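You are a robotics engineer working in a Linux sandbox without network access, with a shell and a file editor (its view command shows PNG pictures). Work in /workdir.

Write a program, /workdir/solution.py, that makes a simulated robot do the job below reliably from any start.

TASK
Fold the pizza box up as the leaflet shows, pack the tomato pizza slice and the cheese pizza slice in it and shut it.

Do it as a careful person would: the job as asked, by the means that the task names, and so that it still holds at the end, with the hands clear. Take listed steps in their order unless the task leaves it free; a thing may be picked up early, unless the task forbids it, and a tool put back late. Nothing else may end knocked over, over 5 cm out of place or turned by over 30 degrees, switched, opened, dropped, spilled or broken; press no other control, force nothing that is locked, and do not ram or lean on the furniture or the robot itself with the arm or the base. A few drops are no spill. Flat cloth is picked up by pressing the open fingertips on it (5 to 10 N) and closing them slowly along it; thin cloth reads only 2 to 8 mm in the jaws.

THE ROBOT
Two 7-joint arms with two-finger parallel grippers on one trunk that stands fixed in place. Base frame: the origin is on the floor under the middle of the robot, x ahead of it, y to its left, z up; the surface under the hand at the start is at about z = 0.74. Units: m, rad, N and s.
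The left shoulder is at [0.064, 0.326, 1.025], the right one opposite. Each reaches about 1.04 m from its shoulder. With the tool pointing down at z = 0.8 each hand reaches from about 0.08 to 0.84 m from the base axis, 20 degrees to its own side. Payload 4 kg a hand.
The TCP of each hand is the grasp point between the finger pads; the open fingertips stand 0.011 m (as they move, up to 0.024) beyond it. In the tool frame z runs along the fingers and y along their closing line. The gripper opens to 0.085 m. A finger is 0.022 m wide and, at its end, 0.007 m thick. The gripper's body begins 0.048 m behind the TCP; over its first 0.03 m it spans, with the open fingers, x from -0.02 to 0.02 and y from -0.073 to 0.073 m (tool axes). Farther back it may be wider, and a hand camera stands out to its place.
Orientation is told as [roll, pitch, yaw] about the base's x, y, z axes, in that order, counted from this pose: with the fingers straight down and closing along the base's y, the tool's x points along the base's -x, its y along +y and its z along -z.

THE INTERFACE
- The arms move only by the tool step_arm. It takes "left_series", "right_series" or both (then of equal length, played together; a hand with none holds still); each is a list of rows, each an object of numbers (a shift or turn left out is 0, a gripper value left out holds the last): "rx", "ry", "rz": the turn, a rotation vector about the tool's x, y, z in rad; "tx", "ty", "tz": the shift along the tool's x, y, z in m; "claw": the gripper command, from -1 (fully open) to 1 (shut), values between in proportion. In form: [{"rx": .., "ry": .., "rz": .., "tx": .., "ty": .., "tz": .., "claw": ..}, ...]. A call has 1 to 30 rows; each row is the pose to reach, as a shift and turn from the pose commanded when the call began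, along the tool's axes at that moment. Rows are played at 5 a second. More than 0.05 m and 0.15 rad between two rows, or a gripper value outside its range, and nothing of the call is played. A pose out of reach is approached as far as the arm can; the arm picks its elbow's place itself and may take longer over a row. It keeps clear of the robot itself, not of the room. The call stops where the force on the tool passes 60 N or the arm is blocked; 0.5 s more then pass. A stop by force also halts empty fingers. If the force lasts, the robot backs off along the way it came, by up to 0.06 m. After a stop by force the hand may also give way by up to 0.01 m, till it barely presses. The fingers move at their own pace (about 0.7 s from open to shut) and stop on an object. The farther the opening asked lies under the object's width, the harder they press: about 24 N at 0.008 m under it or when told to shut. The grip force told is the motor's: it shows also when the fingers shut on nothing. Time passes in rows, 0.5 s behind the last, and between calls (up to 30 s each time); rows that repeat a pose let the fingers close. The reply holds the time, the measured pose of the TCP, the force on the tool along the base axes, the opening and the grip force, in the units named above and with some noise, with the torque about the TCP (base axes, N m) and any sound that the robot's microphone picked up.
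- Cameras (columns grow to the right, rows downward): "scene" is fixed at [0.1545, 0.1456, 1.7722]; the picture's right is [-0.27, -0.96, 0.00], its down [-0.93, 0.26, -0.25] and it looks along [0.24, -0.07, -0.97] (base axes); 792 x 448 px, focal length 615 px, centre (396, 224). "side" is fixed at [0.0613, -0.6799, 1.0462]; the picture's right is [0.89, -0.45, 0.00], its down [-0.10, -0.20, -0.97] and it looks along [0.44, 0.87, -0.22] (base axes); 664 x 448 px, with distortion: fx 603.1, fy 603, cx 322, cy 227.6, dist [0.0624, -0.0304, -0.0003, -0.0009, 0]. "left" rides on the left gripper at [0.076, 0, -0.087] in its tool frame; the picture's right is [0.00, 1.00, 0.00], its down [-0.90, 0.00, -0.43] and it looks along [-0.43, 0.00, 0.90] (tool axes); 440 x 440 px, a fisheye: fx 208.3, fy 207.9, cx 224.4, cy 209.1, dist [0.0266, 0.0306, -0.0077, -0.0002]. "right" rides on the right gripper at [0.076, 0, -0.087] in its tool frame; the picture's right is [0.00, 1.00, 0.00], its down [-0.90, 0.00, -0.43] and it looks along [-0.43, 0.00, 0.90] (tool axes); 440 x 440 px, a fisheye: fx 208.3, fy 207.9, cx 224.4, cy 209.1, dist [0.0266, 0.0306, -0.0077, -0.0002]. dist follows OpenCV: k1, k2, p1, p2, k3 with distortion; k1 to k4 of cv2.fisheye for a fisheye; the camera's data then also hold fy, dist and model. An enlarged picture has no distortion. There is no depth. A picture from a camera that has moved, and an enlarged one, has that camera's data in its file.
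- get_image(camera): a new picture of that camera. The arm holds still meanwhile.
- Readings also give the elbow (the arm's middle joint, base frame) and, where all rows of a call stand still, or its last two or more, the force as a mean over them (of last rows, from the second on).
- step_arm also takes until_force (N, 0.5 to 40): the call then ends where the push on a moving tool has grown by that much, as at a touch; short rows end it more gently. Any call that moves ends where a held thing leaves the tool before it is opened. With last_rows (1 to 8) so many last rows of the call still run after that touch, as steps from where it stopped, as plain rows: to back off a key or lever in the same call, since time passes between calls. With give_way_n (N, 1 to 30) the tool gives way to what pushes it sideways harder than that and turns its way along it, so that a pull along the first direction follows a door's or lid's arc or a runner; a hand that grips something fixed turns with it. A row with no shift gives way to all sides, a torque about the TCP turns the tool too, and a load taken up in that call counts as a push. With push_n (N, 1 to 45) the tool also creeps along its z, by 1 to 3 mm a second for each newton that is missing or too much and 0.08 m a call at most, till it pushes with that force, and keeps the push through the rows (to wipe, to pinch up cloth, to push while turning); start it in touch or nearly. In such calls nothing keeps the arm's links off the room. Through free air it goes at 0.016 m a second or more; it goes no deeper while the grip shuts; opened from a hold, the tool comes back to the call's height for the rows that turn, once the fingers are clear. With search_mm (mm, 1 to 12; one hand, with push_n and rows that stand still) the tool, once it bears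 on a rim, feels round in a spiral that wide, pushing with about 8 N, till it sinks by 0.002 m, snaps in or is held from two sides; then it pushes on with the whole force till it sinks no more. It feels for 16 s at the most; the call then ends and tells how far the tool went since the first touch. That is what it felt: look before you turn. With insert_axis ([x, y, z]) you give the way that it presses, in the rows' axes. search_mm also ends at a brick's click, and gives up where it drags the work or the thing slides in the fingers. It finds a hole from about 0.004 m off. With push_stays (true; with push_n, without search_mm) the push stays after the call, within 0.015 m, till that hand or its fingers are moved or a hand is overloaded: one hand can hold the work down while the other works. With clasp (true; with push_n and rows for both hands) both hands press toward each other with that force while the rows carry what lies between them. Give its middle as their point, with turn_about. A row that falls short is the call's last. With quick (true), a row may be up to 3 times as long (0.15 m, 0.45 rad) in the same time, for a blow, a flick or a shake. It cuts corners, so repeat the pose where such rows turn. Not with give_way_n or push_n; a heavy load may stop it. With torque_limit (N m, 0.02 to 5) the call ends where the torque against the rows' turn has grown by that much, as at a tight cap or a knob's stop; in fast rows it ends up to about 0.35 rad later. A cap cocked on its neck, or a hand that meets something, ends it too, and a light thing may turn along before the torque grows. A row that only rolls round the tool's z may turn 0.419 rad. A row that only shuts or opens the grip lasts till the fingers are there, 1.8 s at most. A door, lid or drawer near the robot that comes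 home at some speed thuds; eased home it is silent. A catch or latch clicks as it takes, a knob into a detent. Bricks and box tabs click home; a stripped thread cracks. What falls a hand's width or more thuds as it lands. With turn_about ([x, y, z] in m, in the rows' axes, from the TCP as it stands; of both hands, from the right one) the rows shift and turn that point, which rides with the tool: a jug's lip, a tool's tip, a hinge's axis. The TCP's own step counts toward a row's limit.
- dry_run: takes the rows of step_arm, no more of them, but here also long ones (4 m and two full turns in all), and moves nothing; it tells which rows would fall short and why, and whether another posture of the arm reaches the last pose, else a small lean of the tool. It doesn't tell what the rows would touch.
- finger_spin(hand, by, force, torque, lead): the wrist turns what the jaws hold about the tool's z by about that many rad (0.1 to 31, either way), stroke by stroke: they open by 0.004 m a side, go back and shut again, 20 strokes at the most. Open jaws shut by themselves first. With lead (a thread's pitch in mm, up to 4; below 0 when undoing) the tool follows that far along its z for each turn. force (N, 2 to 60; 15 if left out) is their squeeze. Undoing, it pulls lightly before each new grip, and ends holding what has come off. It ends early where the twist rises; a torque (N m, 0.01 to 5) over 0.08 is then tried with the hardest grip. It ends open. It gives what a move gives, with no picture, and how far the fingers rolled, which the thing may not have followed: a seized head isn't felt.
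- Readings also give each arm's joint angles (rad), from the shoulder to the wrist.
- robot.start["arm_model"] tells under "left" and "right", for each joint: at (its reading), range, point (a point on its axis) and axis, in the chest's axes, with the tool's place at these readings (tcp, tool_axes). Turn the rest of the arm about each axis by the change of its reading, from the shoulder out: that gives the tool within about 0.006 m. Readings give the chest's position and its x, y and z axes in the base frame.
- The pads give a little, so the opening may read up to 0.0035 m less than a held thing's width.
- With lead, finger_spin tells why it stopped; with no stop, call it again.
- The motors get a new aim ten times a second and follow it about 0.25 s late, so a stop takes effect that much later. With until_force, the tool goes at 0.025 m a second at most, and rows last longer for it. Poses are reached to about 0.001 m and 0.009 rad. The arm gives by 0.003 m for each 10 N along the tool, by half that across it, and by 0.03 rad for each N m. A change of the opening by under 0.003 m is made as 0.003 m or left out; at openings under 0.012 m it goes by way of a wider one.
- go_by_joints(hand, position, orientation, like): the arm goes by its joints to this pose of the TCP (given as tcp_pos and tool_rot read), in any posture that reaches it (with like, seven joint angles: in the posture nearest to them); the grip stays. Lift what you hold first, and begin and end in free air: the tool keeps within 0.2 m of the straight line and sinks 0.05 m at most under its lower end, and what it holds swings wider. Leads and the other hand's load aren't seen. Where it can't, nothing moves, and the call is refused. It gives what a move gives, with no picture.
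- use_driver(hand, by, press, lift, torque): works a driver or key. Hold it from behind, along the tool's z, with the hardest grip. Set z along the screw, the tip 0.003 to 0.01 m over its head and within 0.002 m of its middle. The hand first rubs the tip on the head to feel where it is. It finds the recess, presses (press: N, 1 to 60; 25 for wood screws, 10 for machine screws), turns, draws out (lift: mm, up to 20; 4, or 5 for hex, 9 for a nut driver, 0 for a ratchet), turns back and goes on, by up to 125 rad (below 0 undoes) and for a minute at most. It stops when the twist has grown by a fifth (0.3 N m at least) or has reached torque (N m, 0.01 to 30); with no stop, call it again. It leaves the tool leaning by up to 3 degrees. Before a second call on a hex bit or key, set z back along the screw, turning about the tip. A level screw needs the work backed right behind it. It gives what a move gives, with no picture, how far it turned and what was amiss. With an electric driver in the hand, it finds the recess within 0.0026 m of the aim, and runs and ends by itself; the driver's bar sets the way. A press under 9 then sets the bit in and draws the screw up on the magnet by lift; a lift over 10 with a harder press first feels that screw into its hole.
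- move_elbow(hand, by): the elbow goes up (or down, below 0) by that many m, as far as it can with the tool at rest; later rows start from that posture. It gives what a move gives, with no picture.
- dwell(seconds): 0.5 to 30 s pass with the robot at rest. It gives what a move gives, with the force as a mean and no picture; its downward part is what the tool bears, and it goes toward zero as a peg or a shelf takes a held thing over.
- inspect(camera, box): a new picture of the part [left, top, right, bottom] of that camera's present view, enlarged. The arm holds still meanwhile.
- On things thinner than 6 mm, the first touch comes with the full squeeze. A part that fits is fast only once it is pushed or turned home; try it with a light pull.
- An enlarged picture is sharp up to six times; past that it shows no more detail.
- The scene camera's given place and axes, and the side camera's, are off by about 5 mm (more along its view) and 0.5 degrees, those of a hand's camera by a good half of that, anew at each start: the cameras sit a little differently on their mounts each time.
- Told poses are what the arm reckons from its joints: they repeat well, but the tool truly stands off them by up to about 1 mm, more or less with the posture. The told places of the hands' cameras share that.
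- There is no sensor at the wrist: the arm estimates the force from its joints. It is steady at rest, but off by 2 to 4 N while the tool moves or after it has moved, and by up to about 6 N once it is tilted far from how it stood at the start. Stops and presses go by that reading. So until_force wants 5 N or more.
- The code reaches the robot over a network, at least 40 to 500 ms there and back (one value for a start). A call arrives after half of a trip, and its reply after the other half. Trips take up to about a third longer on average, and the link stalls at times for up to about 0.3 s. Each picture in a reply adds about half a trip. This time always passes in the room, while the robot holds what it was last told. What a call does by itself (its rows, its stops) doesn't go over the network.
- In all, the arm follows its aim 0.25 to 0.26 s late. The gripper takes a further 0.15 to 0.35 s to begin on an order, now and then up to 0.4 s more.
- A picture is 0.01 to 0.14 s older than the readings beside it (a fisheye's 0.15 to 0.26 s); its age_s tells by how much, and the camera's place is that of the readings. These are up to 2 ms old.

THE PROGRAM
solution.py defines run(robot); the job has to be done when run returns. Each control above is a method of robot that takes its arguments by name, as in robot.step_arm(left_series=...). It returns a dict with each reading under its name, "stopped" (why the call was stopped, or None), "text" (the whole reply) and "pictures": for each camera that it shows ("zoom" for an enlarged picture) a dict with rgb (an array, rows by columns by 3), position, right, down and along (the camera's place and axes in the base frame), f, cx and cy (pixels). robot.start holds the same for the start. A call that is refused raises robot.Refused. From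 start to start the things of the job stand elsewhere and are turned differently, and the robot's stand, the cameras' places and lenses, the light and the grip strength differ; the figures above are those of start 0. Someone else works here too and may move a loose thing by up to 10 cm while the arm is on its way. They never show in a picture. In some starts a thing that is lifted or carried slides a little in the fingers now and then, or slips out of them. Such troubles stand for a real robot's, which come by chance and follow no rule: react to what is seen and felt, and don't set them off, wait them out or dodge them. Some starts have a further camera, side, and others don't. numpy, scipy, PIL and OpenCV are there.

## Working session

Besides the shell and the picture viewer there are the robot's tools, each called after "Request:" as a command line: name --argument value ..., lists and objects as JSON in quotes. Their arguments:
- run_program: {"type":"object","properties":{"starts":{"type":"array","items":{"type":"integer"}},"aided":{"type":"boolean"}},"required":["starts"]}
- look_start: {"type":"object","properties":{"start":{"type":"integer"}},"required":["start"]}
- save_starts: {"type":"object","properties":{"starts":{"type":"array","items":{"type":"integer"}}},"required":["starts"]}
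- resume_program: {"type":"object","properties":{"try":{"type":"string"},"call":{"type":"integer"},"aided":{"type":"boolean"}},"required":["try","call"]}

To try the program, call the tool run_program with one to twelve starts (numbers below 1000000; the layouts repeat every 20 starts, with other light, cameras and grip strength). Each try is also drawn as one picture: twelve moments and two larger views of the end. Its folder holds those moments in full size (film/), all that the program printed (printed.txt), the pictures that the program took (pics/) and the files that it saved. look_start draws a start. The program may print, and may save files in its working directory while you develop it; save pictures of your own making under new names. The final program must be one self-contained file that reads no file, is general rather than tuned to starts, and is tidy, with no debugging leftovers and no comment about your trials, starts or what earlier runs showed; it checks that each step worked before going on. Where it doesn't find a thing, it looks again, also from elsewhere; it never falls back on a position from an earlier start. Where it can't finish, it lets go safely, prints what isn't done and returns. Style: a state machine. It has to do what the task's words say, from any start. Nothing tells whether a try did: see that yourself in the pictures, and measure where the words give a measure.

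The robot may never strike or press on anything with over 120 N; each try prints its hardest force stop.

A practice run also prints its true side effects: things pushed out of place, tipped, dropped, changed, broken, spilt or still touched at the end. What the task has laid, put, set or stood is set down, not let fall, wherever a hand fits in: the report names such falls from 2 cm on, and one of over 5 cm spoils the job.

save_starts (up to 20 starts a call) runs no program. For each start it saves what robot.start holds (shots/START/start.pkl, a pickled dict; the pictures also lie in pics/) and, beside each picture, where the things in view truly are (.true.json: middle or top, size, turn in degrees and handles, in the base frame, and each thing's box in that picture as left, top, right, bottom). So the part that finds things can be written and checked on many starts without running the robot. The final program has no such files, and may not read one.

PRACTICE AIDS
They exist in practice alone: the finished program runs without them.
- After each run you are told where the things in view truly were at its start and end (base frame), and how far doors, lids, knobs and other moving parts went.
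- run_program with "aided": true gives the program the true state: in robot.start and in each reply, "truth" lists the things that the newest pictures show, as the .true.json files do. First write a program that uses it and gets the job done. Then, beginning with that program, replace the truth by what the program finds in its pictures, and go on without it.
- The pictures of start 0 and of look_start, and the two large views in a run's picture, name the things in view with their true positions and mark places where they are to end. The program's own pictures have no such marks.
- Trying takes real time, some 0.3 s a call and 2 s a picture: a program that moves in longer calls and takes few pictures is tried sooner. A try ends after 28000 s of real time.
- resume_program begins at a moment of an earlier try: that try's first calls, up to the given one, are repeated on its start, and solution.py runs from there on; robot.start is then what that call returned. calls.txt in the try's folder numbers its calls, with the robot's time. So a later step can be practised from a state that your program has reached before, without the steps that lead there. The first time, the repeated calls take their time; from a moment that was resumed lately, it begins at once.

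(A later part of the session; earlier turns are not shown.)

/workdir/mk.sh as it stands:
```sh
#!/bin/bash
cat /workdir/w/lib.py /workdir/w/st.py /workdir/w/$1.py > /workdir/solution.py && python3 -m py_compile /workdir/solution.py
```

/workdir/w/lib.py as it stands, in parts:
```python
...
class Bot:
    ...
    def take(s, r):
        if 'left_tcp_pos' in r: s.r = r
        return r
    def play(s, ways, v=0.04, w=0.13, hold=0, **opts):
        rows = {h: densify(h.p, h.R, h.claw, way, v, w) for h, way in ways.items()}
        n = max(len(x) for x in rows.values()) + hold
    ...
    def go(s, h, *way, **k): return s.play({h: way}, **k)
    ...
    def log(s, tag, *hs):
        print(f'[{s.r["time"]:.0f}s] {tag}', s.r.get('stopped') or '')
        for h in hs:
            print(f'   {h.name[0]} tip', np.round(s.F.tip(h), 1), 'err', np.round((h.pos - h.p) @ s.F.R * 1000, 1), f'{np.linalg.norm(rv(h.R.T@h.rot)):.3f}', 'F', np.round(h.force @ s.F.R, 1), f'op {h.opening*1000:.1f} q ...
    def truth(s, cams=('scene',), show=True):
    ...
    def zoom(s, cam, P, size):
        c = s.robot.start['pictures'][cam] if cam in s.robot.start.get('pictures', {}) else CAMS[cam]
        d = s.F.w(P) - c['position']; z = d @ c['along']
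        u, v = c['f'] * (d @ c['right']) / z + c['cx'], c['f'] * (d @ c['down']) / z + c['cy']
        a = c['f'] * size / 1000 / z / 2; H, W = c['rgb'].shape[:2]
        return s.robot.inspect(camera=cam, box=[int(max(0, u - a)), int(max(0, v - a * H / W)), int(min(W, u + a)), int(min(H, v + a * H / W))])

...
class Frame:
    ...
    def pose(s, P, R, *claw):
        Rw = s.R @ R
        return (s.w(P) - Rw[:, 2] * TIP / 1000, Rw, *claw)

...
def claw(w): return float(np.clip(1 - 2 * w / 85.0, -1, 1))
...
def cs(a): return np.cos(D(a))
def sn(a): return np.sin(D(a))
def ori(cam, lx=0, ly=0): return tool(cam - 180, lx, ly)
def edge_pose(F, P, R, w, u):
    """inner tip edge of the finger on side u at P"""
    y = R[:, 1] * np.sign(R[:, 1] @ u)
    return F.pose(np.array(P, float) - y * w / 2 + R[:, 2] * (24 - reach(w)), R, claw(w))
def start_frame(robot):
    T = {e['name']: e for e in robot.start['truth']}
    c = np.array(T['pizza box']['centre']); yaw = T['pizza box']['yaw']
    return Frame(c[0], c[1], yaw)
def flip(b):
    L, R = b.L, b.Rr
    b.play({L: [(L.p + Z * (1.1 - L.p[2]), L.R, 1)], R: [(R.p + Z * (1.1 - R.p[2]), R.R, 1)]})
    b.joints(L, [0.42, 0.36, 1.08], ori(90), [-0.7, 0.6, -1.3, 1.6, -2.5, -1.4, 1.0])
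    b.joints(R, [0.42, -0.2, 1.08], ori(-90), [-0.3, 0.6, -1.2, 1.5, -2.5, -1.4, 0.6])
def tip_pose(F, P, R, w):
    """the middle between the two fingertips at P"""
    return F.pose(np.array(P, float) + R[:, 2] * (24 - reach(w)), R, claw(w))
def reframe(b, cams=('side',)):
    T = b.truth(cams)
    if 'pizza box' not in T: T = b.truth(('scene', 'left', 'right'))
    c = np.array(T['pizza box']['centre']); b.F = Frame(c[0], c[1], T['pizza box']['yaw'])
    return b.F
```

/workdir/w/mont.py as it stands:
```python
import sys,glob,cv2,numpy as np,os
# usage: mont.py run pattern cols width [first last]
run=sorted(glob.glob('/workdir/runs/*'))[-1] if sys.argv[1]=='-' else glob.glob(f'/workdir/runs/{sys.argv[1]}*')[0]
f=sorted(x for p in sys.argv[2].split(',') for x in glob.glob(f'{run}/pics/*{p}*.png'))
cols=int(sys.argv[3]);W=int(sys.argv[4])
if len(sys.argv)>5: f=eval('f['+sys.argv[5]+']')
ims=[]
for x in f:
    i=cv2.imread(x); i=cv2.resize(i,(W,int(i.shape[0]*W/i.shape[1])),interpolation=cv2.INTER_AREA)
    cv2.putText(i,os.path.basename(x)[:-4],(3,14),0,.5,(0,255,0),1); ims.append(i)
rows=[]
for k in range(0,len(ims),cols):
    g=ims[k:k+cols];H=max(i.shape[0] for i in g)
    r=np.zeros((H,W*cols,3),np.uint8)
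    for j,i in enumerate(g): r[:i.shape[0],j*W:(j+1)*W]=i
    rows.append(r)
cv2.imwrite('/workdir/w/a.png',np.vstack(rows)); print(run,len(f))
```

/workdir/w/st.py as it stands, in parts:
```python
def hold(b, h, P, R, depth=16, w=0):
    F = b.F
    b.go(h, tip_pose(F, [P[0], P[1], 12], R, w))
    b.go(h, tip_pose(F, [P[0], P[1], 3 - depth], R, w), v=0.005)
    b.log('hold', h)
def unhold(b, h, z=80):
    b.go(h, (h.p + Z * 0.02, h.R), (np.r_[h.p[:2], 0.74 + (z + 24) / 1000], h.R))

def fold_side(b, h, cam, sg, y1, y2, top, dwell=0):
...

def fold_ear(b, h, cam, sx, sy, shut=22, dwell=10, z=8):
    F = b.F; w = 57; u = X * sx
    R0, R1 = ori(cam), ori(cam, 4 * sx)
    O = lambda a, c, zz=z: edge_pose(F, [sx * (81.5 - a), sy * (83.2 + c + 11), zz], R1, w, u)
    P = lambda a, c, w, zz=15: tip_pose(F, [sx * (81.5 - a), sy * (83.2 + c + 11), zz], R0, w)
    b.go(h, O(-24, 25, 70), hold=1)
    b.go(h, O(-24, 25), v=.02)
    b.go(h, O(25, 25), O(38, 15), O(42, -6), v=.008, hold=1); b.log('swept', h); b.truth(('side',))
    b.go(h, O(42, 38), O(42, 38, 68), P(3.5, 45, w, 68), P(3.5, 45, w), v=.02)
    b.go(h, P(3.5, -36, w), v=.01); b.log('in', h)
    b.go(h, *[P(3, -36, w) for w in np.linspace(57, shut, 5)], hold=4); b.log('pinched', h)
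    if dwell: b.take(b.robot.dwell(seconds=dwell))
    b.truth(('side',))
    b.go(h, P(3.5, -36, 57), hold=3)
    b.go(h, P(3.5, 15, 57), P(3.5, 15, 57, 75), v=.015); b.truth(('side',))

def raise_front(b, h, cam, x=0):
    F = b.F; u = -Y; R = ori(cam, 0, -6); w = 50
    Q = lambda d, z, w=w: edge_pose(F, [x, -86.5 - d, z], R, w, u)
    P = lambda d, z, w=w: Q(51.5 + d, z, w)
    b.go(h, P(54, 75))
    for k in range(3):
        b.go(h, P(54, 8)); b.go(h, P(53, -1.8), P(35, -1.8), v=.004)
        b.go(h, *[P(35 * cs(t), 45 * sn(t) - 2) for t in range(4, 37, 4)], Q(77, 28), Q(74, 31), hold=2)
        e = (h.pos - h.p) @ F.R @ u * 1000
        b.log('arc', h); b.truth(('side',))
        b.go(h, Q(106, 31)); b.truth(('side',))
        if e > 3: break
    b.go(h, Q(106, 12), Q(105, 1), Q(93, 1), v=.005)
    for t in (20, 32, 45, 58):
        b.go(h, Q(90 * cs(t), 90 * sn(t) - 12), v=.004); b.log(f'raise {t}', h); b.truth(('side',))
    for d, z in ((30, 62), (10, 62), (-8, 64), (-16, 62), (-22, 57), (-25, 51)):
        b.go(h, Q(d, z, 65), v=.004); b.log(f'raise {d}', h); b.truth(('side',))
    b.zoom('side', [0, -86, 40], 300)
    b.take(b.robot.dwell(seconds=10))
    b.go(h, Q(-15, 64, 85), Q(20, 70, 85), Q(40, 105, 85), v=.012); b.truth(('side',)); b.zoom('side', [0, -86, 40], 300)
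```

View /workdir/runs/018_start1/film.png

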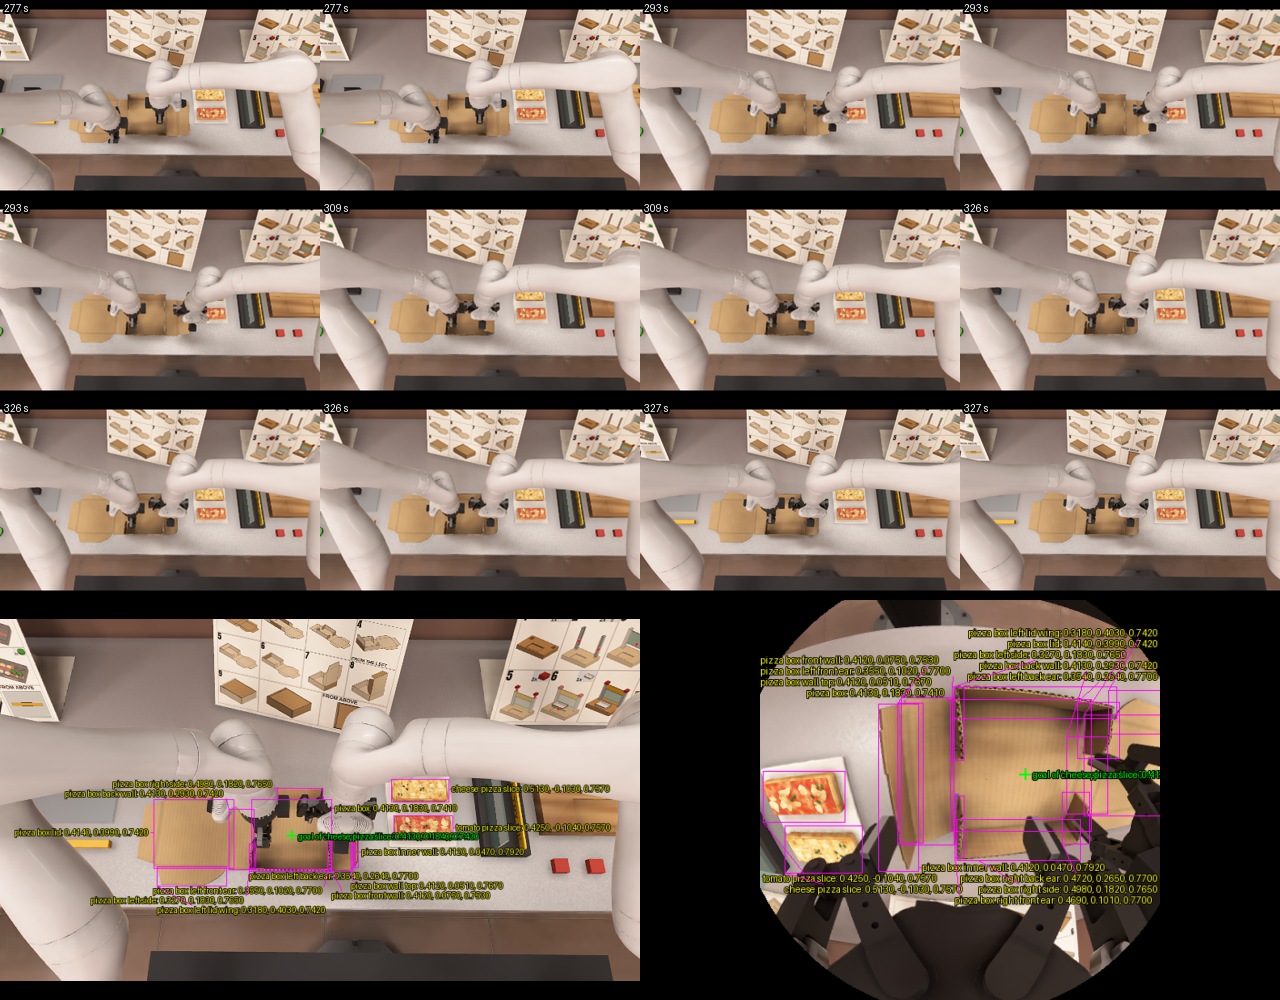

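```bash
cd /workdir
python3 - <<'E'
s=open('/workdir/w/st.py').read()
s=s[:s.index("    for t in (20, 32")]
s+='''    b.go(h, *[Q(90 * cs(t), 90 * sn(t) - 12) for t in np.linspace(12, 58, 16)]); b.log(f'raise', h); b.truth(('side',))
    for t0 in (58, 76, 94):
        b.go(h, *[Q(79 * cs(t), 79 * sn(t) + 1.5) for t in np.linspace(t0, t0 + 18, 6)]); b.log(f'raise {t0+18}', h, b.L); b.truth(('side',))
    b.zoom('side', [0, -86, 40], 300)
    b.take(b.robot.dwell(seconds=10))
    b.go(h, Q(0, 84, 70), Q(30, 84, 70), Q(50, 110, 70), v=.012); b.truth(('side',)); b.zoom('side', [0, -86, 40], 300)

def roll_front(b, h, cam, x=0):
    F = b.F; R = ori(cam)
    B = lambda d, z, w: edge_pose(F, [x, -86.5 - d, z], R, w, Y)
    b.go(h, B(75, 110, 50), B(75, 70, 50), v=.02)
    for d, z, w in ((42, 73, 50), (10, 78, 50), (-20, 77, 50), (-27, 58, 45), (-24, 42, 40), (-24, 42, 26), (-19.5, 31, 21), (-13, 22, 15), (-8, 20, 9)):
        b.go(h, B(d, z, w), v=.004, hold=2); b.log(f'roll {d} {z}', h); b.truth(('side',))
        if 'sound' in b.r['text'] or 'click' in b.r['text']: print(b.r['text'])
    b.zoom('side', [0, -86, 40], 300)
    r = b.go(h, B(-4, 20, 0), hold=4); print(b.r['text'][-400:]); b.truth(('side',))
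    b.go(h, B(-20, 20, 34), hold=4); b.go(h, B(-20, 90, 34)); b.truth(('side',)); b.zoom('side', [0, -86, 40], 300)
'''
s=s.replace("b.go(h, tip_pose(F, [P[0], P[1], 12], R, w))","b.go(h, tip_pose(F, [P[0], P[1], 70], R, w), tip_pose(F, [P[0], P[1], 12], R, w))")
open('/workdir/w/st.py','w').write(s)
s=open('/workdir/w/lib.py').read()
s=s.replace("""        if 'left_tcp_pos' in r: s.r = r
""","""        if 'left_tcp_pos' in r: s.r = r
        extra = {k: v for k, v in r.items() if not k.startswith(('left_', 'right_', 'chest')) and k not in ('text', 'time', 'stopped', 'pictures', 'truth')}
        if extra: print('   EXTRA', extra)
""")
open('/workdir/w/lib.py','w').write(s)
E
cat > w/e5.py <<'E'
def run(robot):
    b = Bot(robot); L, R = b.L, b.Rr
    F = reframe(b)
    b.play({R: [F.pose([0, -150, 100], ori(180), claw(50))], L: [F.pose([0, 68, 80], ori(0, 0, 12), 1)]})
    hold(b, L, [0, 68], ori(0, 0, 12), 17)
    raise_front(b, R, 180)
    roll_front(b, R, 180)
    unhold(b, L); F = reframe(b)
E
./mk.sh e5
cat > lp.sh <<'E'
#!/bin/bash
cat $(ls -d /workdir/runs/* | tail -1)/printed.txt | sed 's/ q \[.*//' 
E
chmod +x lp.sh
```

```text
(no output)
```

Request:
resume_program --try "015_start1" --call 99 --aided true

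```text
start 1: the program ran to its end; ended at 350 s after 53 calls; force stops 0; side effects: none; picture: runs/019_start1/film.png
truly, at the start (base frame, m): pizza box middle [0.409, 0.178, 0.741], turned 0.0 degrees; tomato pizza slice middle [0.425, -0.104, 0.757], turned 1.0 degrees; pizza box inside top [0.409, 0.18, 0.743], turned 0.0 degrees; cheese pizza slice middle [0.513, -0.103, 0.757], turned 1.0 degrees; clear pane middle [0.473, -0.25, 0.794], turned 0.0 degrees; pizza box right side middle [0.515, 0.177, 0.741], turned to 0.0 degrees (shut 90.0, open 0.0); pizza box right back ear middle [0.516, 0.288, 0.741], turned to 0.0 degrees (shut 90.0, open 0.0); pizza box back wall middle [0.41, 0.289, 0.741], turned to -0.0 degrees (shut 90.0, open 0.0); pizza box right front ear middle [0.514, 0.065, 0.741], turned to -0.0 degrees (shut 90.0, open 0.0); pizza board middle [0.469, -0.103, 0.744], turned -89.0 degrees; pizza box front wall middle [0.408, 0.068, 0.741], turned to -0.0 degrees (shut 90.0, open 0.0); yellow sign middle [0.473, -0.31, 0.765], turned 0.0 degrees; pane holder middle [0.473, -0.28, 0.752], turned 0.0 degrees; leaflet middle [0.783, 0.156, 0.873], turned -104.0 degrees; pizza box wall top middle [0.408, 0.04, 0.741], turned to 0.0 degrees (shut 90.0, open 0.0); pizza box right lid wing middle [0.507, 0.397, 0.741], turned to 0.0 degrees (shut 90.0, open 0.0)
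truly, at the end (base frame, m): pizza box middle [0.412, 0.181, 0.741], turned 0.0 degrees; tomato pizza slice middle [0.425, -0.104, 0.757], turned 1.0 degrees; pizza box inside top [0.412, 0.182, 0.743], turned 0.0 degrees; cheese pizza slice middle [0.513, -0.103, 0.757], turned 1.0 degrees; pizza box inner wall middle [0.411, 0.085, 0.799], turned to 71.1 degrees (shut 90.0, open 0.0); pizza box wall top middle [0.411, 0.065, 0.784], turned to 25.1 degrees (shut 90.0, open 0.0); pizza box left back ear middle [0.355, 0.262, 0.769], turned to 94.3 degrees (shut 90.0, open 0.0); pizza box front wall middle [0.411, 0.08, 0.761], turned to 54.0 degrees (shut 90.0, open 0.0); pizza box right back ear middle [0.471, 0.262, 0.769], turned to 91.8 degrees (shut 90.0, open 0.0); pizza box left front ear middle [0.355, 0.097, 0.77], turned to 88.6 degrees (shut 90.0, open 0.0); pizza box right front ear middle [0.467, 0.096, 0.769], turned to 88.8 degrees (shut 90.0, open 0.0); pizza box back wall middle [0.413, 0.291, 0.742], turned to 0.4 degrees (shut 90.0, open 0.0); pizza box left side middle [0.327, 0.181, 0.765], turned to 81.5 degrees (shut 90.0, open 0.0); pizza box right side middle [0.497, 0.18, 0.765], turned to 82.2 degrees (shut 90.0, open 0.0); pizza box lid middle [0.414, 0.397, 0.742], turned to -0.5 degrees (shut 90.0, open 0.0); pizza box left lid wing middle [0.319, 0.401, 0.742], turned to -0.0 degrees (shut 90.0, open 0.0)
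truly, parts that move: pizza box right side turns from 90 (shut) to 0 (open) degrees: 0 at the start, 0 to 87.4 on the way, 82.2 at the end; pizza box right back ear turns from 90 (shut) to 0 (open) degrees: 0 at the start, 0 to 91.9 on the way, 91.8 at the end; pizza box back wall turns from 90 (shut) to 0 (open) degrees: -0 at the start, -0 to 0.6 on the way, 0.4 at the end; pizza box right front ear turns from 90 (shut) to 0 (open) degrees: -0 at the start, -0 to 115.2 on the way, 88.8 at the end; pizza box front wall turns from 90 (shut) to 0 (open) degrees: -0 at the start, -0.2 to 93.9 on the way, 54 at the end; pizza box wall top turns from 90 (shut) to 0 (open) degrees: 0 at the start, -0.2 to 54.1 on the way, 25.1 at the end; pizza box right lid wing turns from 90 (shut) to 0 (open) degrees: 0 at the start, 0 to 0 on the way, 0 at the end; pizza box left back ear turns from 90 (shut) to 0 (open) degrees: 94.4 at the start, 94.3 to 94.4 on the way, 94.3 at the end
 51.3] err [-0.6  6.8 10.8] 0.025 F [ 0.5  5.3 13.6] op 41.6 q [ 0.5  0.9 -0.7  1.4 -2.5 -1.  -1.3]
   TRUTH ([0.413, 0.18, 0.741], -1.0, 0) fw=92 iw=78 lbe=94 lfe=102 ls=79 rbe=92 rfe=99 rs=79 wt=14
   EXTRA {"right joints allow a turn about the tool's z of": [2.094, -4.712]}
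[336s] roll -24 42 
   r tip [ -0.3 -72.9  52.7] err [-0.4  2.4 10.8] 0.009 F [-0.1 -0.4 15.4] op 27.2 q [ 0.6  0.9 -0.7  1.4 -2.5 -1.  -1.3]
   TRUTH ([0.413, 0.18, 0.741], -1.0, 0) fw=92 iw=84 lbe=94 lfe=102 ls=81 rbe=92 rfe=98 rs=80 wt=12
   EXTRA {"right joints allow a turn about the tool's z of": [2.094, -4.712]}
[339s] roll -19.5 31 
   r tip [ -0.  -72.6  45.5] err [-0.1  4.6 14.3] 0.013 F [-1.1 -0.8 21.7] op 34.4 q [ 0.6  0.9 -0.7  1.4 -2.5 -1.  -1.3]
   TRUTH ([0.413, 0.18, 0.741], -1.0, 0) fw=91 iw=112 lbe=94 lfe=94 ls=85 rbe=92 rfe=92 rs=83 wt=6
   EXTRA {"right joints allow a turn about the tool's z of": [2.094, -4.712]}
[341s] roll -13 22 
   r tip [  0.7 -79.5  39.6] err [ 0.5  1.3 17.3] 0.014 F [-1.2 -6.7 26.8] op 17.6 q [ 0.5  0.9 -0.6  1.4 -2.5 -1.  -1.3]
   TRUTH ([0.413, 0.18, 0.741], -1.0, 0) fw=91 iw=118 lbe=94 lfe=91 ls=85 rbe=92 rfe=91 rs=85 wt=24
   EXTRA {"right joints allow a turn about the tool's z of": [2.094, -4.712]}
[342s] roll -8 20 
   r tip [  0.8 -80.5  36. ] err [ 0.6  2.3 15.8] 0.012 F [-0.4 -4.4 24.6] op 15.6 q [ 0.5  0.9 -0.6  1.4 -2.5 -1.  -1.3]
   TRUTH ([0.413, 0.18, 0.741], -1.0, 0) fw=90 iw=124 lbe=94 lfe=90 ls=86 rbe=92 rfe=90 rs=86 wt=31
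   EXTRA {"right joints allow a turn about the tool's z of": [2.094, -4.712]}
[-0.6, -6.46, 20.81]
right_ft_torque: [-0.48, 0.22, 0.05]
right_opening: 0.0092
right_gripper_force: 42.3
right_joint angles: [0.552, 0.944, -0.635, 1.41, -2.52, -0.993, -1.34]
right_elbow: [0.3522, -0.158, 1.2749]
right joints allow a turn about the tool's z of: [2.094, -4.712]
chest position: [-0.0009, -0.0003, 1.0248]
chest axes: [[1.0, 0.0, 0.0009], [0.0, 1.0, 0.0005], [-0.0009, -0.0005, 1.0]]
   TRUTH ([0.413, 0.18, 0.741], -1.0, 0) fw=91 iw=124 lbe=94 lfe=90 ls=87 rbe=92 rfe=90 rs=87 wt=54
   EXTRA {"right joints allow a turn about the tool's z of": [2.094, -4.712]}
   EXTRA {"right joints allow a turn about the tool's z of": [2.094, -4.712]}
   TRUTH ([0.413, 0.18, 0.741], -1.0, 0) bw=1 fw=54 iw=71 lbe=94 lfe=89 ls=82 l=-1 rbe=92 rfe=89 rs=82 wt=25
   EXTRA {"left joints allow a turn about the tool's z of": [1.222, -5.934]}
   TRUTH ([0.412, 0.181, 0.741], 0.0, 0) fw=54 iw=71 lbe=94 lfe=89 ls=82 rbe=92 rfe=89 rs=82 wt=25
```

```bash
cd /workdir && ./lp.sh | sed 's/lbe=[0-9]* //; s/rbe=[0-9]* //' | head -42; python3 w/mont.py - zoom 2 700
```

```text
   TRUTH ([0.411, 0.181, 0.741], 0.0, 0) lfe=95 ls=79 rfe=94 rs=80
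   EXTRA {"left joints allow a turn about the tool's z of": [1.222, -5.934], "right joints allow a turn about the tool's z of": [2.094, -4.712]}
   EXTRA {"left joints allow a turn about the tool's z of": [1.222, -5.934]}
   EXTRA {"left joints allow a turn about the tool's z of": [1.222, -5.934]}
[285s] hold 
   l tip [-0.7 68.2  2.3] err [-0.8  0.4 16.4] 0.008 F [-7.9  6.2 39.5] op 0.0
   EXTRA {"right joints allow a turn about the tool's z of": [2.094, -4.712]}
   EXTRA {"right joints allow a turn about the tool's z of": [2.269, -4.712]}
   EXTRA {"right joints allow a turn about the tool's z of": [2.094, -4.712]}
   EXTRA {"right joints allow a turn about the tool's z of": [2.094, -4.712]}
[292s] arc 
   r tip [  -0.1 -145.4   33.2] err [-0.1 -9.3  2.7] 0.034 F [ -0.2 -14.5  10.7] op 52.4
   TRUTH ([0.412, 0.181, 0.741], 0.0, 0) iw=35 lfe=95 ls=79 rfe=94 rs=80 wt=12
   EXTRA {"right joints allow a turn about the tool's z of": [2.269, -4.712]}
   TRUTH ([0.412, 0.181, 0.741], 0.0, 0) fw=1 iw=13 lfe=95 ls=79 rfe=94 rs=80
   EXTRA {"right joints allow a turn about the tool's z of": [2.094, -4.712]}
   EXTRA {"right joints allow a turn about the tool's z of": [2.094, -4.712]}
[300s] raise 
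   r tip [  -0.1 -111.6   64.5] err [-0.2 -2.4  0.7] 0.009 F [ 0.5 -2.7  2.5] op 50.8
   TRUTH ([0.412, 0.181, 0.741], 0.0, 0) fw=30 iw=40 lfe=95 ls=79 rfe=94 rs=80 wt=14
   EXTRA {"right joints allow a turn about the tool's z of": [2.094, -4.712]}
[302s] raise 76 
   r tip [ -0.2 -81.6  78.7] err [-0.3 -1.   1. ] 0.007 F [ 2.7 -0.6  4. ] op 50.4
   l tip [-0.1 68.5  2.4] err [-0.2  0.7 16.5] 0.009 F [-6.6  6.8 39.4] op 0.0
   TRUTH ([0.412, 0.181, 0.741], 0.0, 0) fw=56 iw=39 lfe=95 ls=79 rfe=94 rs=80 wt=12
   EXTRA {"right joints allow a turn about the tool's z of": [2.094, -4.712]}
[304s] raise 94 
   r tip [ -1.4 -56.3  80.8] err [-1.4 -0.4  1. ] 0.006 F [ 3.8 -0.2  4.2] op 50.4
   l tip [-0.1 68.5  2.4] err [-0.2  0.7 16.5] 0.009 F [-6.5  6.6 39.1] op 0.0
   TRUTH ([0.412, 0.181, 0.741], 0.0, 0) fw=77 iw=35 lfe=95 ls=79 rfe=94 rs=80 wt=10
   EXTRA {"right joints allow a turn about the tool's z of": [2.094, -4.712]}
[306s] raise 112 
   r tip [ -0.6 -33.5  74.9] err [-0.6 -1.6  0.7] 0.009 F [ 1.7 -2.   1.6] op 50.8
   l tip [-0.  68.4  2.4] err [-0.1  0.6 16.5] 0.009 F [-6.4  6.6 39.2] op 0.0
   TRUTH ([0.412, 0.181, 0.741], 0.0, 0) fw=94 iw=35 lfe=111 ls=79 rfe=114 rs=80 wt=12
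   EXTRA {"right joints allow a turn about the tool's z of": [2.094, -4.712]}
   TRUTH ([0.412, 0.181, 0.741], -1.0, 0) fw=54 iw=19 lfe=95 ls=79 rfe=95 rs=80 wt=1
   EXTRA {"right joints allow a turn about the tool's z of": [2.094, -4.712]}
   EXTRA {"right joints allow a turn about the tool's z of": [2.094, -4.712]}
[324s] roll 42 73 
   r tip [  -0.6 -153.6   70.4] err [-0.5 -0.1  0.5] 0.004 F [1.3 0.3 0.5] op 50.4
   TRUTH ([0.413, 0.18, 0.741], -1.0, 0) fw=65 iw=19 lfe=95 ls=79 rfe=95 rs=80 wt=2
/workdir/runs/019_start1 4
```

```bash
cd /workdir && sed -i "s/'left_', 'right_', 'chest'/'left', 'right', 'chest'/" w/lib.py && ./lp.sh | grep -v EXTRA | sed 's/lbe=[0-9]* //; s/rbe=[0-9]* //' | sed -n 24,42p
```

```text
[324s] roll 42 73 
   r tip [  -0.6 -153.6   70.4] err [-0.5 -0.1  0.5] 0.004 F [1.3 0.3 0.5] op 50.4
   TRUTH ([0.413, 0.18, 0.741], -1.0, 0) fw=65 iw=19 lfe=95 ls=79 rfe=95 rs=80 wt=2
[327s] roll 10 78 
   r tip [  -1.3 -122.    75.2] err [-1.2 -0.5  0.3] 0.004 F [ 1.4 -0.3  0.8] op 50.4
   TRUTH ([0.413, 0.18, 0.741], -1.0, 0) fw=85 iw=20 lfe=95 ls=79 rfe=95 rs=80 wt=2
[330s] roll -20 77 
   r tip [ -0.9 -91.6  74.1] err [-0.9 -0.1  0.2] 0.003 F [ 2.3 -1.6  0.9] op 50.8
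   TRUTH ([0.413, 0.18, 0.741], -1.0, 0) fw=93 iw=32 lfe=107 ls=79 rfe=108 rs=79 wt=10
[333s] roll -27 58 
   r tip [ -0.4 -80.6  59.2] err [-0.4  1.2  3.5] 0.007 F [0.8 1.2 5.9] op 45.2
   TRUTH ([0.413, 0.18, 0.741], -1.0, 0) fw=93 iw=60 lfe=106 ls=79 rfe=108 rs=79 wt=15
[335s] roll -24 42 
   r tip [ -0.4 -75.1  51.3] err [-0.6  6.8 10.8] 0.025 F [ 0.5  5.3 13.6] op 41.6
   TRUTH ([0.413, 0.18, 0.741], -1.0, 0) fw=92 iw=78 lfe=102 ls=79 rfe=99 rs=79 wt=14
[336s] roll -24 42 
   r tip [ -0.3 -72.9  52.7] err [-0.4  2.4 10.8] 0.009 F [-0.1 -0.4 15.4] op 27.2
   TRUTH ([0.413, 0.18, 0.741], -1.0, 0) fw=92 iw=84 lfe=102 ls=81 rfe=98 rs=80 wt=12
[339s] roll -19.5 31 
```

View /workdir/w/a.png

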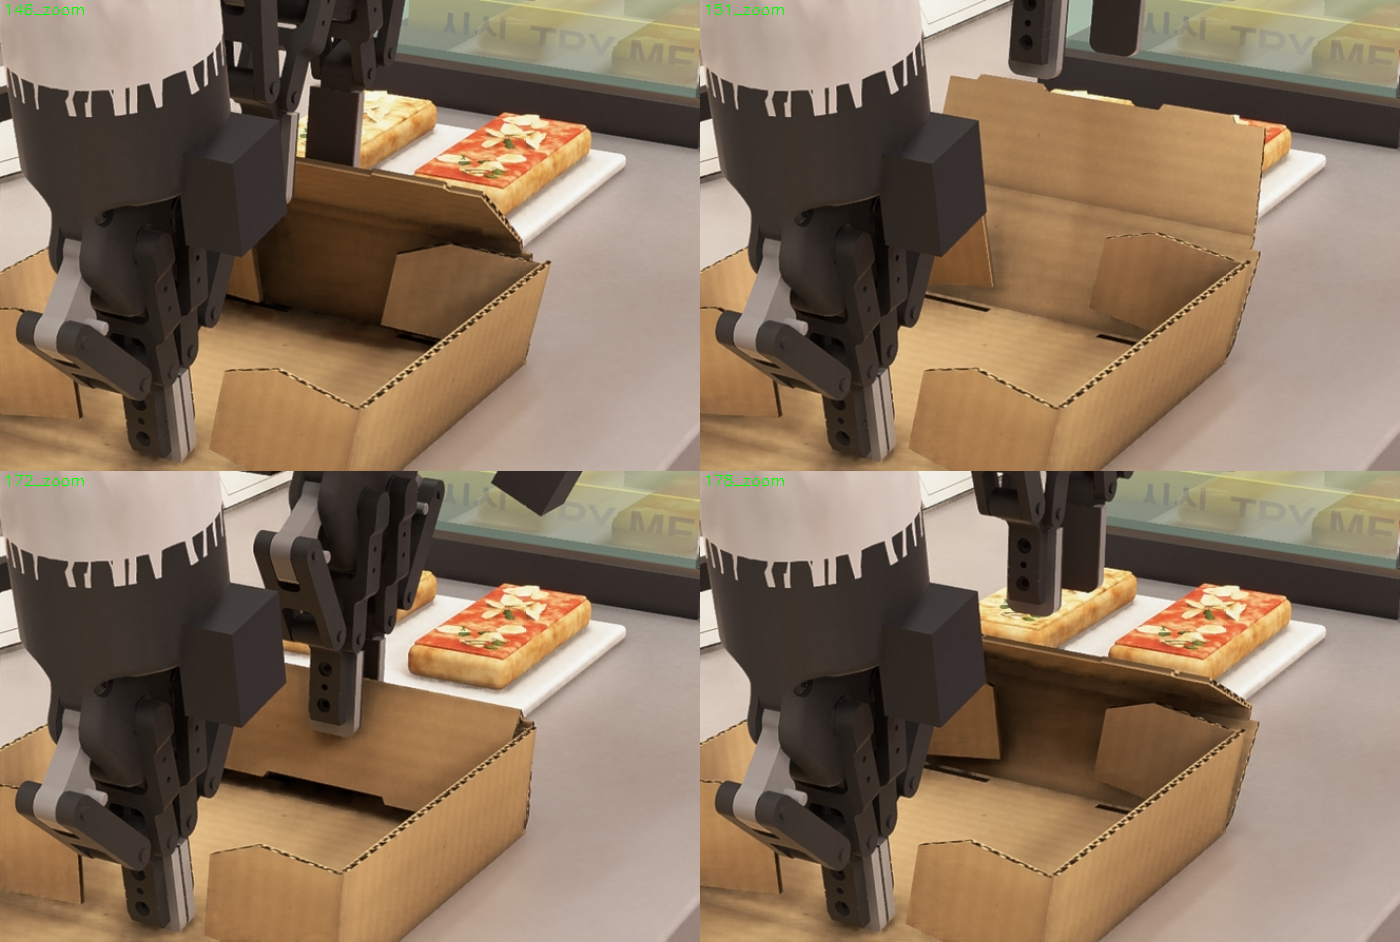

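```bash
cd /workdir
python3 - <<'E'
s=open('/workdir/w/st.py').read()
s=s[:s.index("    for t0 in (58, 76")]
s+='''    b.go(h, *[Q(79 * cs(t), 79 * sn(t) + 1.5) for t in np.linspace(58, 104, 16)]); b.log(f'raise', h); b.truth(('side',))
    b.go(h, Q(20, 80, 65), Q(64, 72, 65), Q(64, 60, 65), v=.012); b.truth(('side',))
    for d, z in ((24, 62), (10, 65), (-7, 66), (-15, 65), (-22, 62), (-27, 55), (-28, 47)):
        b.go(h, Q(d, z, 65), v=.003); b.log(f'crease {d}', h); b.truth(('side',))
    b.zoom('side', [0, -86, 40], 300)
    b.take(b.robot.dwell(seconds=10))
    b.go(h, Q(-26, 60, 65), Q(-10, 80, 65), Q(20, 110, 65), v=.012); b.truth(('side',)); b.zoom('side', [0, -86, 40], 300)

def roll_front(b, h, cam, x=0):
    F = b.F; R = ori(cam)
    B = lambda d, z, w: edge_pose(F, [x, -86.5 - d, z], R, w, Y)
    b.go(h, B(50, 110, 50), B(50, 70, 50), v=.02)
    for d, z, w in ((20, 70, 50), (-5, 67, 50), (-22, 60, 50), (-28, 50, 45), (-27, 40, 40), (-27, 40, 28), (-22, 30, 23), (-15, 23, 16), (-9, 20, 11)):
        b.go(h, B(d, z, w), v=.004, hold=2); b.log(f'roll {d} {z}', h); b.truth(('side',))
    b.zoom('side', [0, -86, 40], 300)
    r = b.go(h, B(-4, 18, 0), hold=4); b.truth(('side',))
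    b.go(h, B(-20, 20, 34), hold=4); b.go(h, B(-20, 90, 34)); b.truth(('side',)); b.zoom('side', [0, -86, 40], 300)
'''
s=s.replace("shut=22, dwell=10","shut=29, dwell=8").replace("b.go(h, O(-24, 25, 70), hold=1)\n    b.go(h, O(-24, 25), v=.02)","b.go(h, O(-28, 25, 70), hold=1)\n    b.go(h, O(-28, 25), v=.02)")
open('/workdir/w/st.py','w').write(s)
E
cat > w/e6.py <<'E'
def run(robot):
    b = Bot(robot); L, R = b.L, b.Rr
    F = b.F = start_frame(robot)
    flip(b)
    b.play({R: [F.pose([-40, -50, 120], ori(-90), 1)], L: [F.pose([130, -20, 120], ori(90), claw(50))]})
    hold(b, R, [-40, -50], ori(-90), 18)
    fold_side(b, L, 90, 1, -50, 60, 159, 12)
    b.go(R, F.pose([-40, -50, 70], ori(-90), 1))
    b.play({R: [F.pose([-120, 0, 80], ori(-90), claw(50))], L: [F.pose([40, 50, 70], ori(90), 1)]})
    F = reframe(b)
    hold(b, L, [40, 50], ori(90), 16)
    fold_side(b, R, -90, -1, 50, -60, 159, 12)
    unhold(b, L); F = reframe(b)
    b.play({R: [F.pose([-100, -110, 80], ori(-90), claw(57))], L: [F.pose([0, 60, 80], ori(90), claw(60))]})
    hold(b, L, [0, 60], ori(90), 10, 60)
    fold_ear(b, R, -90, -1, -1)
    fold_ear(b, R, -90, 1, -1)
    unhold(b, L); F = reframe(b)
    b.play({L: [F.pose([100, 110, 80], ori(90), claw(57))], R: [F.pose([0, -58, 80], ori(-90), claw(60))]})
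    hold(b, R, [0, -58], ori(-90), 10, 60)
    fold_ear(b, L, 90, 1, 1)
    fold_ear(b, L, 90, -1, 1)
    unhold(b, R); F = reframe(b)
    b.play({R: [F.pose([0, -150, 100], ori(180), claw(50))], L: [F.pose([0, 68, 80], ori(0, 0, 12), 1)]})
    hold(b, L, [0, 68], ori(0, 0, 12), 17)
    raise_front(b, R, 180)
    roll_front(b, R, 180)
    unhold(b, L); F = reframe(b)
E
./mk.sh e6
```

```text
(no output)
```

Request:
run_program --starts '[1]' --aided true

```text
start 1: the program ran to its end; ended at 313 s after 159 calls; force stops 0; side effects: none; picture: runs/020_start1/film.png
truly, at the start (base frame, m): pizza box middle [0.409, 0.178, 0.741], turned 0.0 degrees; tomato pizza slice middle [0.425, -0.104, 0.757], turned 1.0 degrees; pizza box inside top [0.409, 0.18, 0.743], turned 0.0 degrees; cheese pizza slice middle [0.513, -0.103, 0.757], turned 1.0 degrees; clear pane middle [0.473, -0.25, 0.794], turned 0.0 degrees; pizza box right side middle [0.515, 0.177, 0.741], turned to 0.0 degrees (shut 90.0, open 0.0); pizza box right back ear middle [0.516, 0.288, 0.741], turned to 0.0 degrees (shut 90.0, open 0.0); pizza box back wall middle [0.41, 0.289, 0.741], turned to -0.0 degrees (shut 90.0, open 0.0); pizza box right front ear middle [0.514, 0.065, 0.741], turned to -0.0 degrees (shut 90.0, open 0.0); pizza board middle [0.469, -0.103, 0.744], turned -89.0 degrees; pizza box front wall middle [0.408, 0.068, 0.741], turned to -0.0 degrees (shut 90.0, open 0.0); yellow sign middle [0.473, -0.31, 0.765], turned 0.0 degrees; pane holder middle [0.473, -0.28, 0.752], turned 0.0 degrees; leaflet middle [0.783, 0.156, 0.873], turned -104.0 degrees; pizza box wall top middle [0.408, 0.04, 0.741], turned to 0.0 degrees (shut 90.0, open 0.0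); pizza box right lid wing middle [0.507, 0.397, 0.741], turned to 0.0 degrees (shut 90.0, open 0.0)
truly, at the end (base frame, m): pizza box middle [0.411, 0.18, 0.741], turned 0.0 degrees; tomato pizza slice middle [0.425, -0.104, 0.757], turned 1.0 degrees; pizza box inside top [0.411, 0.181, 0.743], turned 0.0 degrees; cheese pizza slice middle [0.513, -0.103, 0.757], turned 1.0 degrees; pizza box inner wall middle [0.411, 0.077, 0.814], turned to 20.3 degrees (shut 90.0, open 0.0); pizza box wall top middle [0.411, 0.071, 0.788], turned to 22.3 degrees (shut 90.0, open 0.0); pizza box front wall middle [0.411, 0.082, 0.763], turned to 63.0 degrees (shut 90.0, open 0.0); pizza box left back ear middle [0.35, 0.262, 0.772], turned to 91.9 degrees (shut 90.0, open 0.0); pizza box right back ear middle [0.475, 0.262, 0.772], turned to 91.7 degrees (shut 90.0, open 0.0); pizza box right front ear middle [0.471, 0.096, 0.773], turned to 90.4 degrees (shut 90.0, open 0.0); pizza box left front ear middle [0.351, 0.098, 0.773], turned to 91.3 degrees (shut 90.0, open 0.0); pizza box back wall middle [0.412, 0.291, 0.742], turned to 0.3 degrees (shut 90.0, open 0.0); pizza box left side middle [0.323, 0.18, 0.765], turned to 73.6 degrees (shut 90.0, open 0.0); pizza box right side middle [0.5, 0.179, 0.765], turned to 73.1 degrees (shut 90.0, open 0.0); pizza box lid middle [0.413, 0.396, 0.742], turned to -0.4 degrees (shut 90.0, open 0.0); pizza box left lid wing middle [0.317, 0.4, 0.742], turned to -0.0 degrees (shut 90.0, open 0.0)
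truly, parts that move: pizza box right side turns from 90 (shut) to 0 (open) degrees: 0 at the start, 0 to 144.2 on the way, 73.1 at the end; pizza box right back ear turns from 90 (shut) to 0 (open) degrees: 0 at the start, -22.5 to 154.3 on the way, 91.7 at the end; pizza box back wall turns from 90 (shut) to 0 (open) degrees: -0 at the start, -0 to 0.5 on the way, 0.3 at the end; pizza box right front ear turns from 90 (shut) to 0 (open) degrees: -0 at the start, -22.5 to 152.3 on the way, 90.4 at the end; pizza box front wall turns from 90 (shut) to 0 (open) degrees: -0 at the start, -0.2 to 109.2 on the way, 63 at the end; pizza box wall top turns from 90 (shut) to 0 (open) degrees: 0 at the start, -0.4 to 45.5 on the way, 22.3 at the end; pizza box right lid wing turns from 90 (shut) to 0 (open) degrees: 0 at the start, 0 to 0 on the way, -0 at the end; pizza box inner wall turns from 90 (shut) to 0 (open) degrees: 0 at the start, 0 to 40.8 on the way, 20.3 at the end
1 ls=69 rbe=92 rfe=90 rs=69 wt=18
[290s] roll 20 70 
   r tip [  -0.  -131.1   67.2] err [-0.1  0.4  0.3] 0.004 F [ 1.1  0.  -0.2] op 50.0 q [ 0.4  0.8 -0.7  1.5 -2.6 -1.  -1.3]
   TRUTH ([0.412, 0.18, 0.741], 0.0, 0) fw=72 iw=20 lbe=92 lfe=91 ls=69 rbe=92 rfe=90 rs=69 wt=18
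[292s] roll -5 67 
   r tip [  -0.  -106.6   64.5] err [-0.1 -0.1  0.6] 0.004 F [ 2.5 -0.3  0.4] op 50.0 q [ 0.5  0.9 -0.7  1.5 -2.6 -1.  -1.3]
   TRUTH ([0.412, 0.18, 0.741], 0.0, 0) fw=91 iw=21 lbe=92 lfe=98 ls=70 rbe=92 rfe=98 rs=70 wt=19
[295s] roll -22 60 
   r tip [  0.1 -89.6  58. ] err [ 0.  -0.1  1.1] 0.004 F [2.3 0.  2.6] op 50.8 q [ 0.5  0.9 -0.6  1.4 -2.6 -1.  -1.3]
   TRUTH ([0.412, 0.18, 0.741], 0.0, 0) fw=96 iw=26 lbe=92 lfe=110 ls=71 rbe=92 rfe=110 rs=71 wt=27
[297s] roll -28 50 
   r tip [ -0.1 -78.6  52.4] err [-0.2  2.2  4.7] 0.009 F [2.7 0.4 8.2] op 46.8 q [ 0.5  0.9 -0.6  1.4 -2.6 -1.  -1.3]
   TRUTH ([0.412, 0.18, 0.741], 0.0, 0) fw=96 iw=32 lbe=92 lfe=114 ls=72 rbe=92 rfe=114 rs=72 wt=30
[299s] roll -27 40 
   r tip [ -0.5 -77.3  42.6] err [-0.5  2.2  4.1] 0.003 F [1.4 1.4 6. ] op 43.2 q [ 0.6  0.9 -0.6  1.4 -2.5 -1.  -1.3]
   TRUTH ([0.412, 0.18, 0.741], 0.0, 0) fw=88 iw=37 lbe=92 lfe=101 ls=75 rbe=92 rfe=101 rs=75 wt=36
[301s] roll -27 40 
   r tip [ -0.4 -73.6  43.3] err [-0.4 -0.1  3.5] 0.005 F [ 1.7 -2.   6.3] op 30.0 q [ 0.6  0.9 -0.6  1.4 -2.6 -1.  -1.3]
   TRUTH ([0.412, 0.18, 0.741], 0.0, 0) fw=96 iw=31 lbe=92 lfe=119 ls=75 rbe=92 rfe=119 rs=75 wt=30
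[303s] roll -22 30 
   r tip [  0.1 -73.   39. ] err [0.  2.9 8.9] 0.006 F [ 1.9  0.2 16.1] op 28.0 q [ 0.6  0.9 -0.6  1.4 -2.5 -1.  -1.3]
   TRUTH ([0.412, 0.18, 0.741], 0.0, 0) fw=100 iw=31 lbe=92 lfe=136 ls=72 rbe=92 rfe=142 rs=74 wt=32
[304s] roll -15 23 
   r tip [  0.2 -73.2  37.9] err [ 0.   5.9 14.6] 0.021 F [ 2.1  3.7 24. ] op 28.4 q [ 0.6  0.9 -0.6  1.4 -2.5 -1.  -1.3]
   TRUTH ([0.412, 0.18, 0.741], 0.0, 0) fw=100 iw=28 lbe=92 lfe=135 ls=72 rbe=92 rfe=140 rs=74 wt=35
[306s] roll -9 20 
   r tip [  0.5 -74.3  37.5] err [ 0.2  8.1 17.2] 0.026 F [ 0.8  4.9 26.6] op 28.4 q [ 0.6  0.9 -0.6  1.4 -2.5 -1.  -1.3]
   TRUTH ([0.412, 0.179, 0.741], 0.0, 0) fw=98 iw=24 lbe=92 lfe=126 ls=72 rbe=92 rfe=131 rs=74 wt=40
   TRUTH ([0.412, 0.179, 0.741], 0.0, 0) fw=98 iw=20 lbe=92 lfe=126 ls=72 rbe=92 rfe=130 rs=74 wt=46
   TRUTH ([0.412, 0.179, 0.741], 0.0, 0) fw=63 iw=20 lbe=92 lfe=91 ls=74 rbe=92 rfe=90 rs=73 wt=22
   TRUTH ([0.411, 0.18, 0.741], 0.0, 0) fw=63 iw=20 lbe=92 lfe=91 ls=74 rbe=92 rfe=90 rs=73 wt=22
```

```bash
cd /workdir && ./lp.sh | grep TRUTH | head -22 | cut -c 40-; ./lp.sh | sed 's/lbe=[0-9]* //; s/rbe=[0-9]* //' | sed -n '/crease 24/,/roll -5/p'; python3 w/mont.py - zoom 2 700
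```

```text
) rbe=-22 rfe=-22 rs=144
) rbe=-9 rfe=-9 rs=86
) rbe=-9 rfe=-9 rs=86
 lbe=-22 lfe=-22 ls=144 rbe=-9 rfe=-9 rs=86
 lbe=-9 lfe=-9 ls=86 rbe=-9 rfe=-9 rs=86
lbe=-9 lfe=-9 ls=86 rbe=-9 rfe=-9 rs=86
lbe=-9 lfe=107 ls=89 rbe=-9 rfe=-9 rs=86
 lbe=-9 lfe=154 ls=79 rbe=-9 rfe=-9 rs=86
 lbe=-9 lfe=91 ls=79 rbe=-9 rfe=-9 rs=86
) lbe=-9 lfe=95 ls=79 rbe=-9 rfe=108 rs=88
) lbe=-9 lfe=84 ls=78 rbe=-9 rfe=152 rs=79
) lbe=-9 lfe=84 ls=78 rbe=-9 rfe=90 rs=79
) lbe=-9 lfe=84 ls=78 rbe=-9 rfe=90 rs=79
lbe=-9 lfe=84 ls=78 rbe=110 rfe=90 rs=89
 lbe=-9 lfe=84 ls=78 rbe=154 rfe=90 rs=80
 lbe=-9 lfe=84 ls=78 rbe=92 rfe=90 rs=80
 lbe=111 lfe=84 ls=89 rbe=96 rfe=90 rs=80
) lbe=154 lfe=84 ls=80 rbe=92 rfe=90 rs=80
) lbe=92 lfe=84 ls=80 rbe=92 rfe=90 rs=80
 lbe=92 lfe=84 ls=80 rbe=92 rfe=90 rs=80
) iw=36 lbe=92 lfe=84 ls=80 rbe=92 rfe=90 rs=80 wt=11
) fw=1 iw=13 lbe=92 lfe=84 ls=80 rbe=92 rfe=90 rs=80
[262s] crease 24 
   r tip [  0.  -76.6  60. ] err [-0.1  0.9  1.2] 0.004 F [ 1.1 -0.3  0.4] op 65.2
   TRUTH ([0.412, 0.18, 0.741], 0.0, 0) fw=66 iw=22 lfe=89 ls=80 rfe=90 rs=80 wt=2
[264s] crease 10 
   r tip [ -0.1 -62.8  63. ] err [-0.2  0.7  1.2] 0.004 F [0.9 0.3 0.1] op 65.2
   TRUTH ([0.412, 0.18, 0.741], 0.0, 0) fw=78 iw=22 lfe=89 ls=80 rfe=90 rs=80 wt=2
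[266s] crease -7 
   r tip [ -0.1 -47.1  63.1] err [-0.2 -0.6  0.3] 0.003 F [ 0.6 -1.5  0.5] op 65.6
   TRUTH ([0.412, 0.18, 0.741], 0.0, 0) fw=91 iw=22 lfe=94 ls=80 rfe=94 rs=80 wt=4
[267s] crease -15 
   r tip [  0.1 -40.6  61.9] err [ 0.  -2.   0.1] 0.006 F [ 1.7 -4.3  1.7] op 65.6
   TRUTH ([0.412, 0.18, 0.741], 0.0, 0) fw=94 iw=27 lfe=119 ls=79 rfe=119 rs=79 wt=8
[269s] crease -22 
   r tip [  0.2 -34.4  60.5] err [ 0.1 -2.7  1.7] 0.010 F [ 2.2 -4.9  2.9] op 66.0
   TRUTH ([0.412, 0.18, 0.741], 0.0, 0) fw=98 iw=30 lfe=132 ls=74 rfe=146 rs=78 wt=11
[270s] crease -27 
   r tip [  0.  -27.8  56.3] err [-0.1 -1.1  4.5] 0.010 F [ 1.  -3.6  7.2] op 66.0
   TRUTH ([0.412, 0.18, 0.741], 0.0, 0) fw=102 iw=37 lfe=145 ls=72 rfe=150 rs=73 wt=18
[271s] crease -28 
   r tip [  0.3 -24.9  50.9] err [0.1 0.8 7.1] 0.010 F [ 1.6 -2.2 11. ] op 66.0
   TRUTH ([0.412, 0.18, 0.741], 0.0, 0) fw=104 iw=36 lfe=147 ls=70 rfe=149 rs=70 wt=35
   TRUTH ([0.412, 0.18, 0.741], 0.0, 0) fw=63 iw=20 lfe=91 ls=69 rfe=90 rs=69 wt=18
[290s] roll 20 70 
   r tip [  -0.  -131.1   67.2] err [-0.1  0.4  0.3] 0.004 F [ 1.1  0.  -0.2] op 50.0
   TRUTH ([0.412, 0.18, 0.741], 0.0, 0) fw=72 iw=20 lfe=91 ls=69 rfe=90 rs=69 wt=18
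[292s] roll -5 67 
/workdir/runs/020_start1 4
```

```bash
cd /workdir
python3 - <<'E'
s=open('/workdir/w/st.py').read()
a=s.index("def fold_ear"); e=s.index("def raise_front")
s=s[:a]+'''def fold_ear(b, h, cam, sx, sy, shut=28, dwell=8, z=8):
    F = b.F; w = 45; u = X * sx
    R0, R1 = ori(cam), ori(cam, 4 * sx)
    O = lambda a, c, zz=z, w=w: edge_pose(F, [sx * (81.5 - a), sy * (83.2 + c + 11), zz], R1, w, u)
    P = lambda a, c, w, zz=15: edge_pose(F, [sx * (81.5 - a), sy * (83.2 + c + 11), zz], R0, w, u)
    b.go(h, O(-32, 25, 70, 55), hold=1)
    b.go(h, O(-32, 25, z, 55), v=.02)
    b.go(h, O(-10, 25, z, 45), O(25, 25), O(38, 15), O(42, -2), v=.008, hold=1); b.log('swept', h); b.truth(('side',))
    b.go(h, O(42, 38), O(42, 38, 68), P(-10, 45, w, 68), P(-10, 45, w), v=.02)
    b.go(h, P(-10, -8, w), P(-1, -9, 40), v=.01); b.go(h, P(-1, -36, 40), v=.008); b.log('in', h); b.truth(('side',))
    b.go(h, *[P(-1, -36, w) for w in np.linspace(40, shut, 4)], hold=4); b.log('pinched', h)
    if dwell: b.take(b.robot.dwell(seconds=dwell))
    b.truth(('side',))
    b.go(h, P(-1, -36, 40), hold=2)
    b.go(h, P(-1, -9, 40), P(-6, 12, 44), P(-6, 12, 44, 75), v=.012); b.truth(('side',))

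'''+s[e:]
open('/workdir/w/st.py','w').write(s)
s=open('/workdir/w/e6.py').read()
s=s.replace('159, 12','165, 12')
s=s[:s.index("    raise_front")]
open('/workdir/w/e6.py','w').write(s+"    unhold(b, L); F = reframe(b)\n")
E
./mk.sh e6
```

```text
(no output)
```

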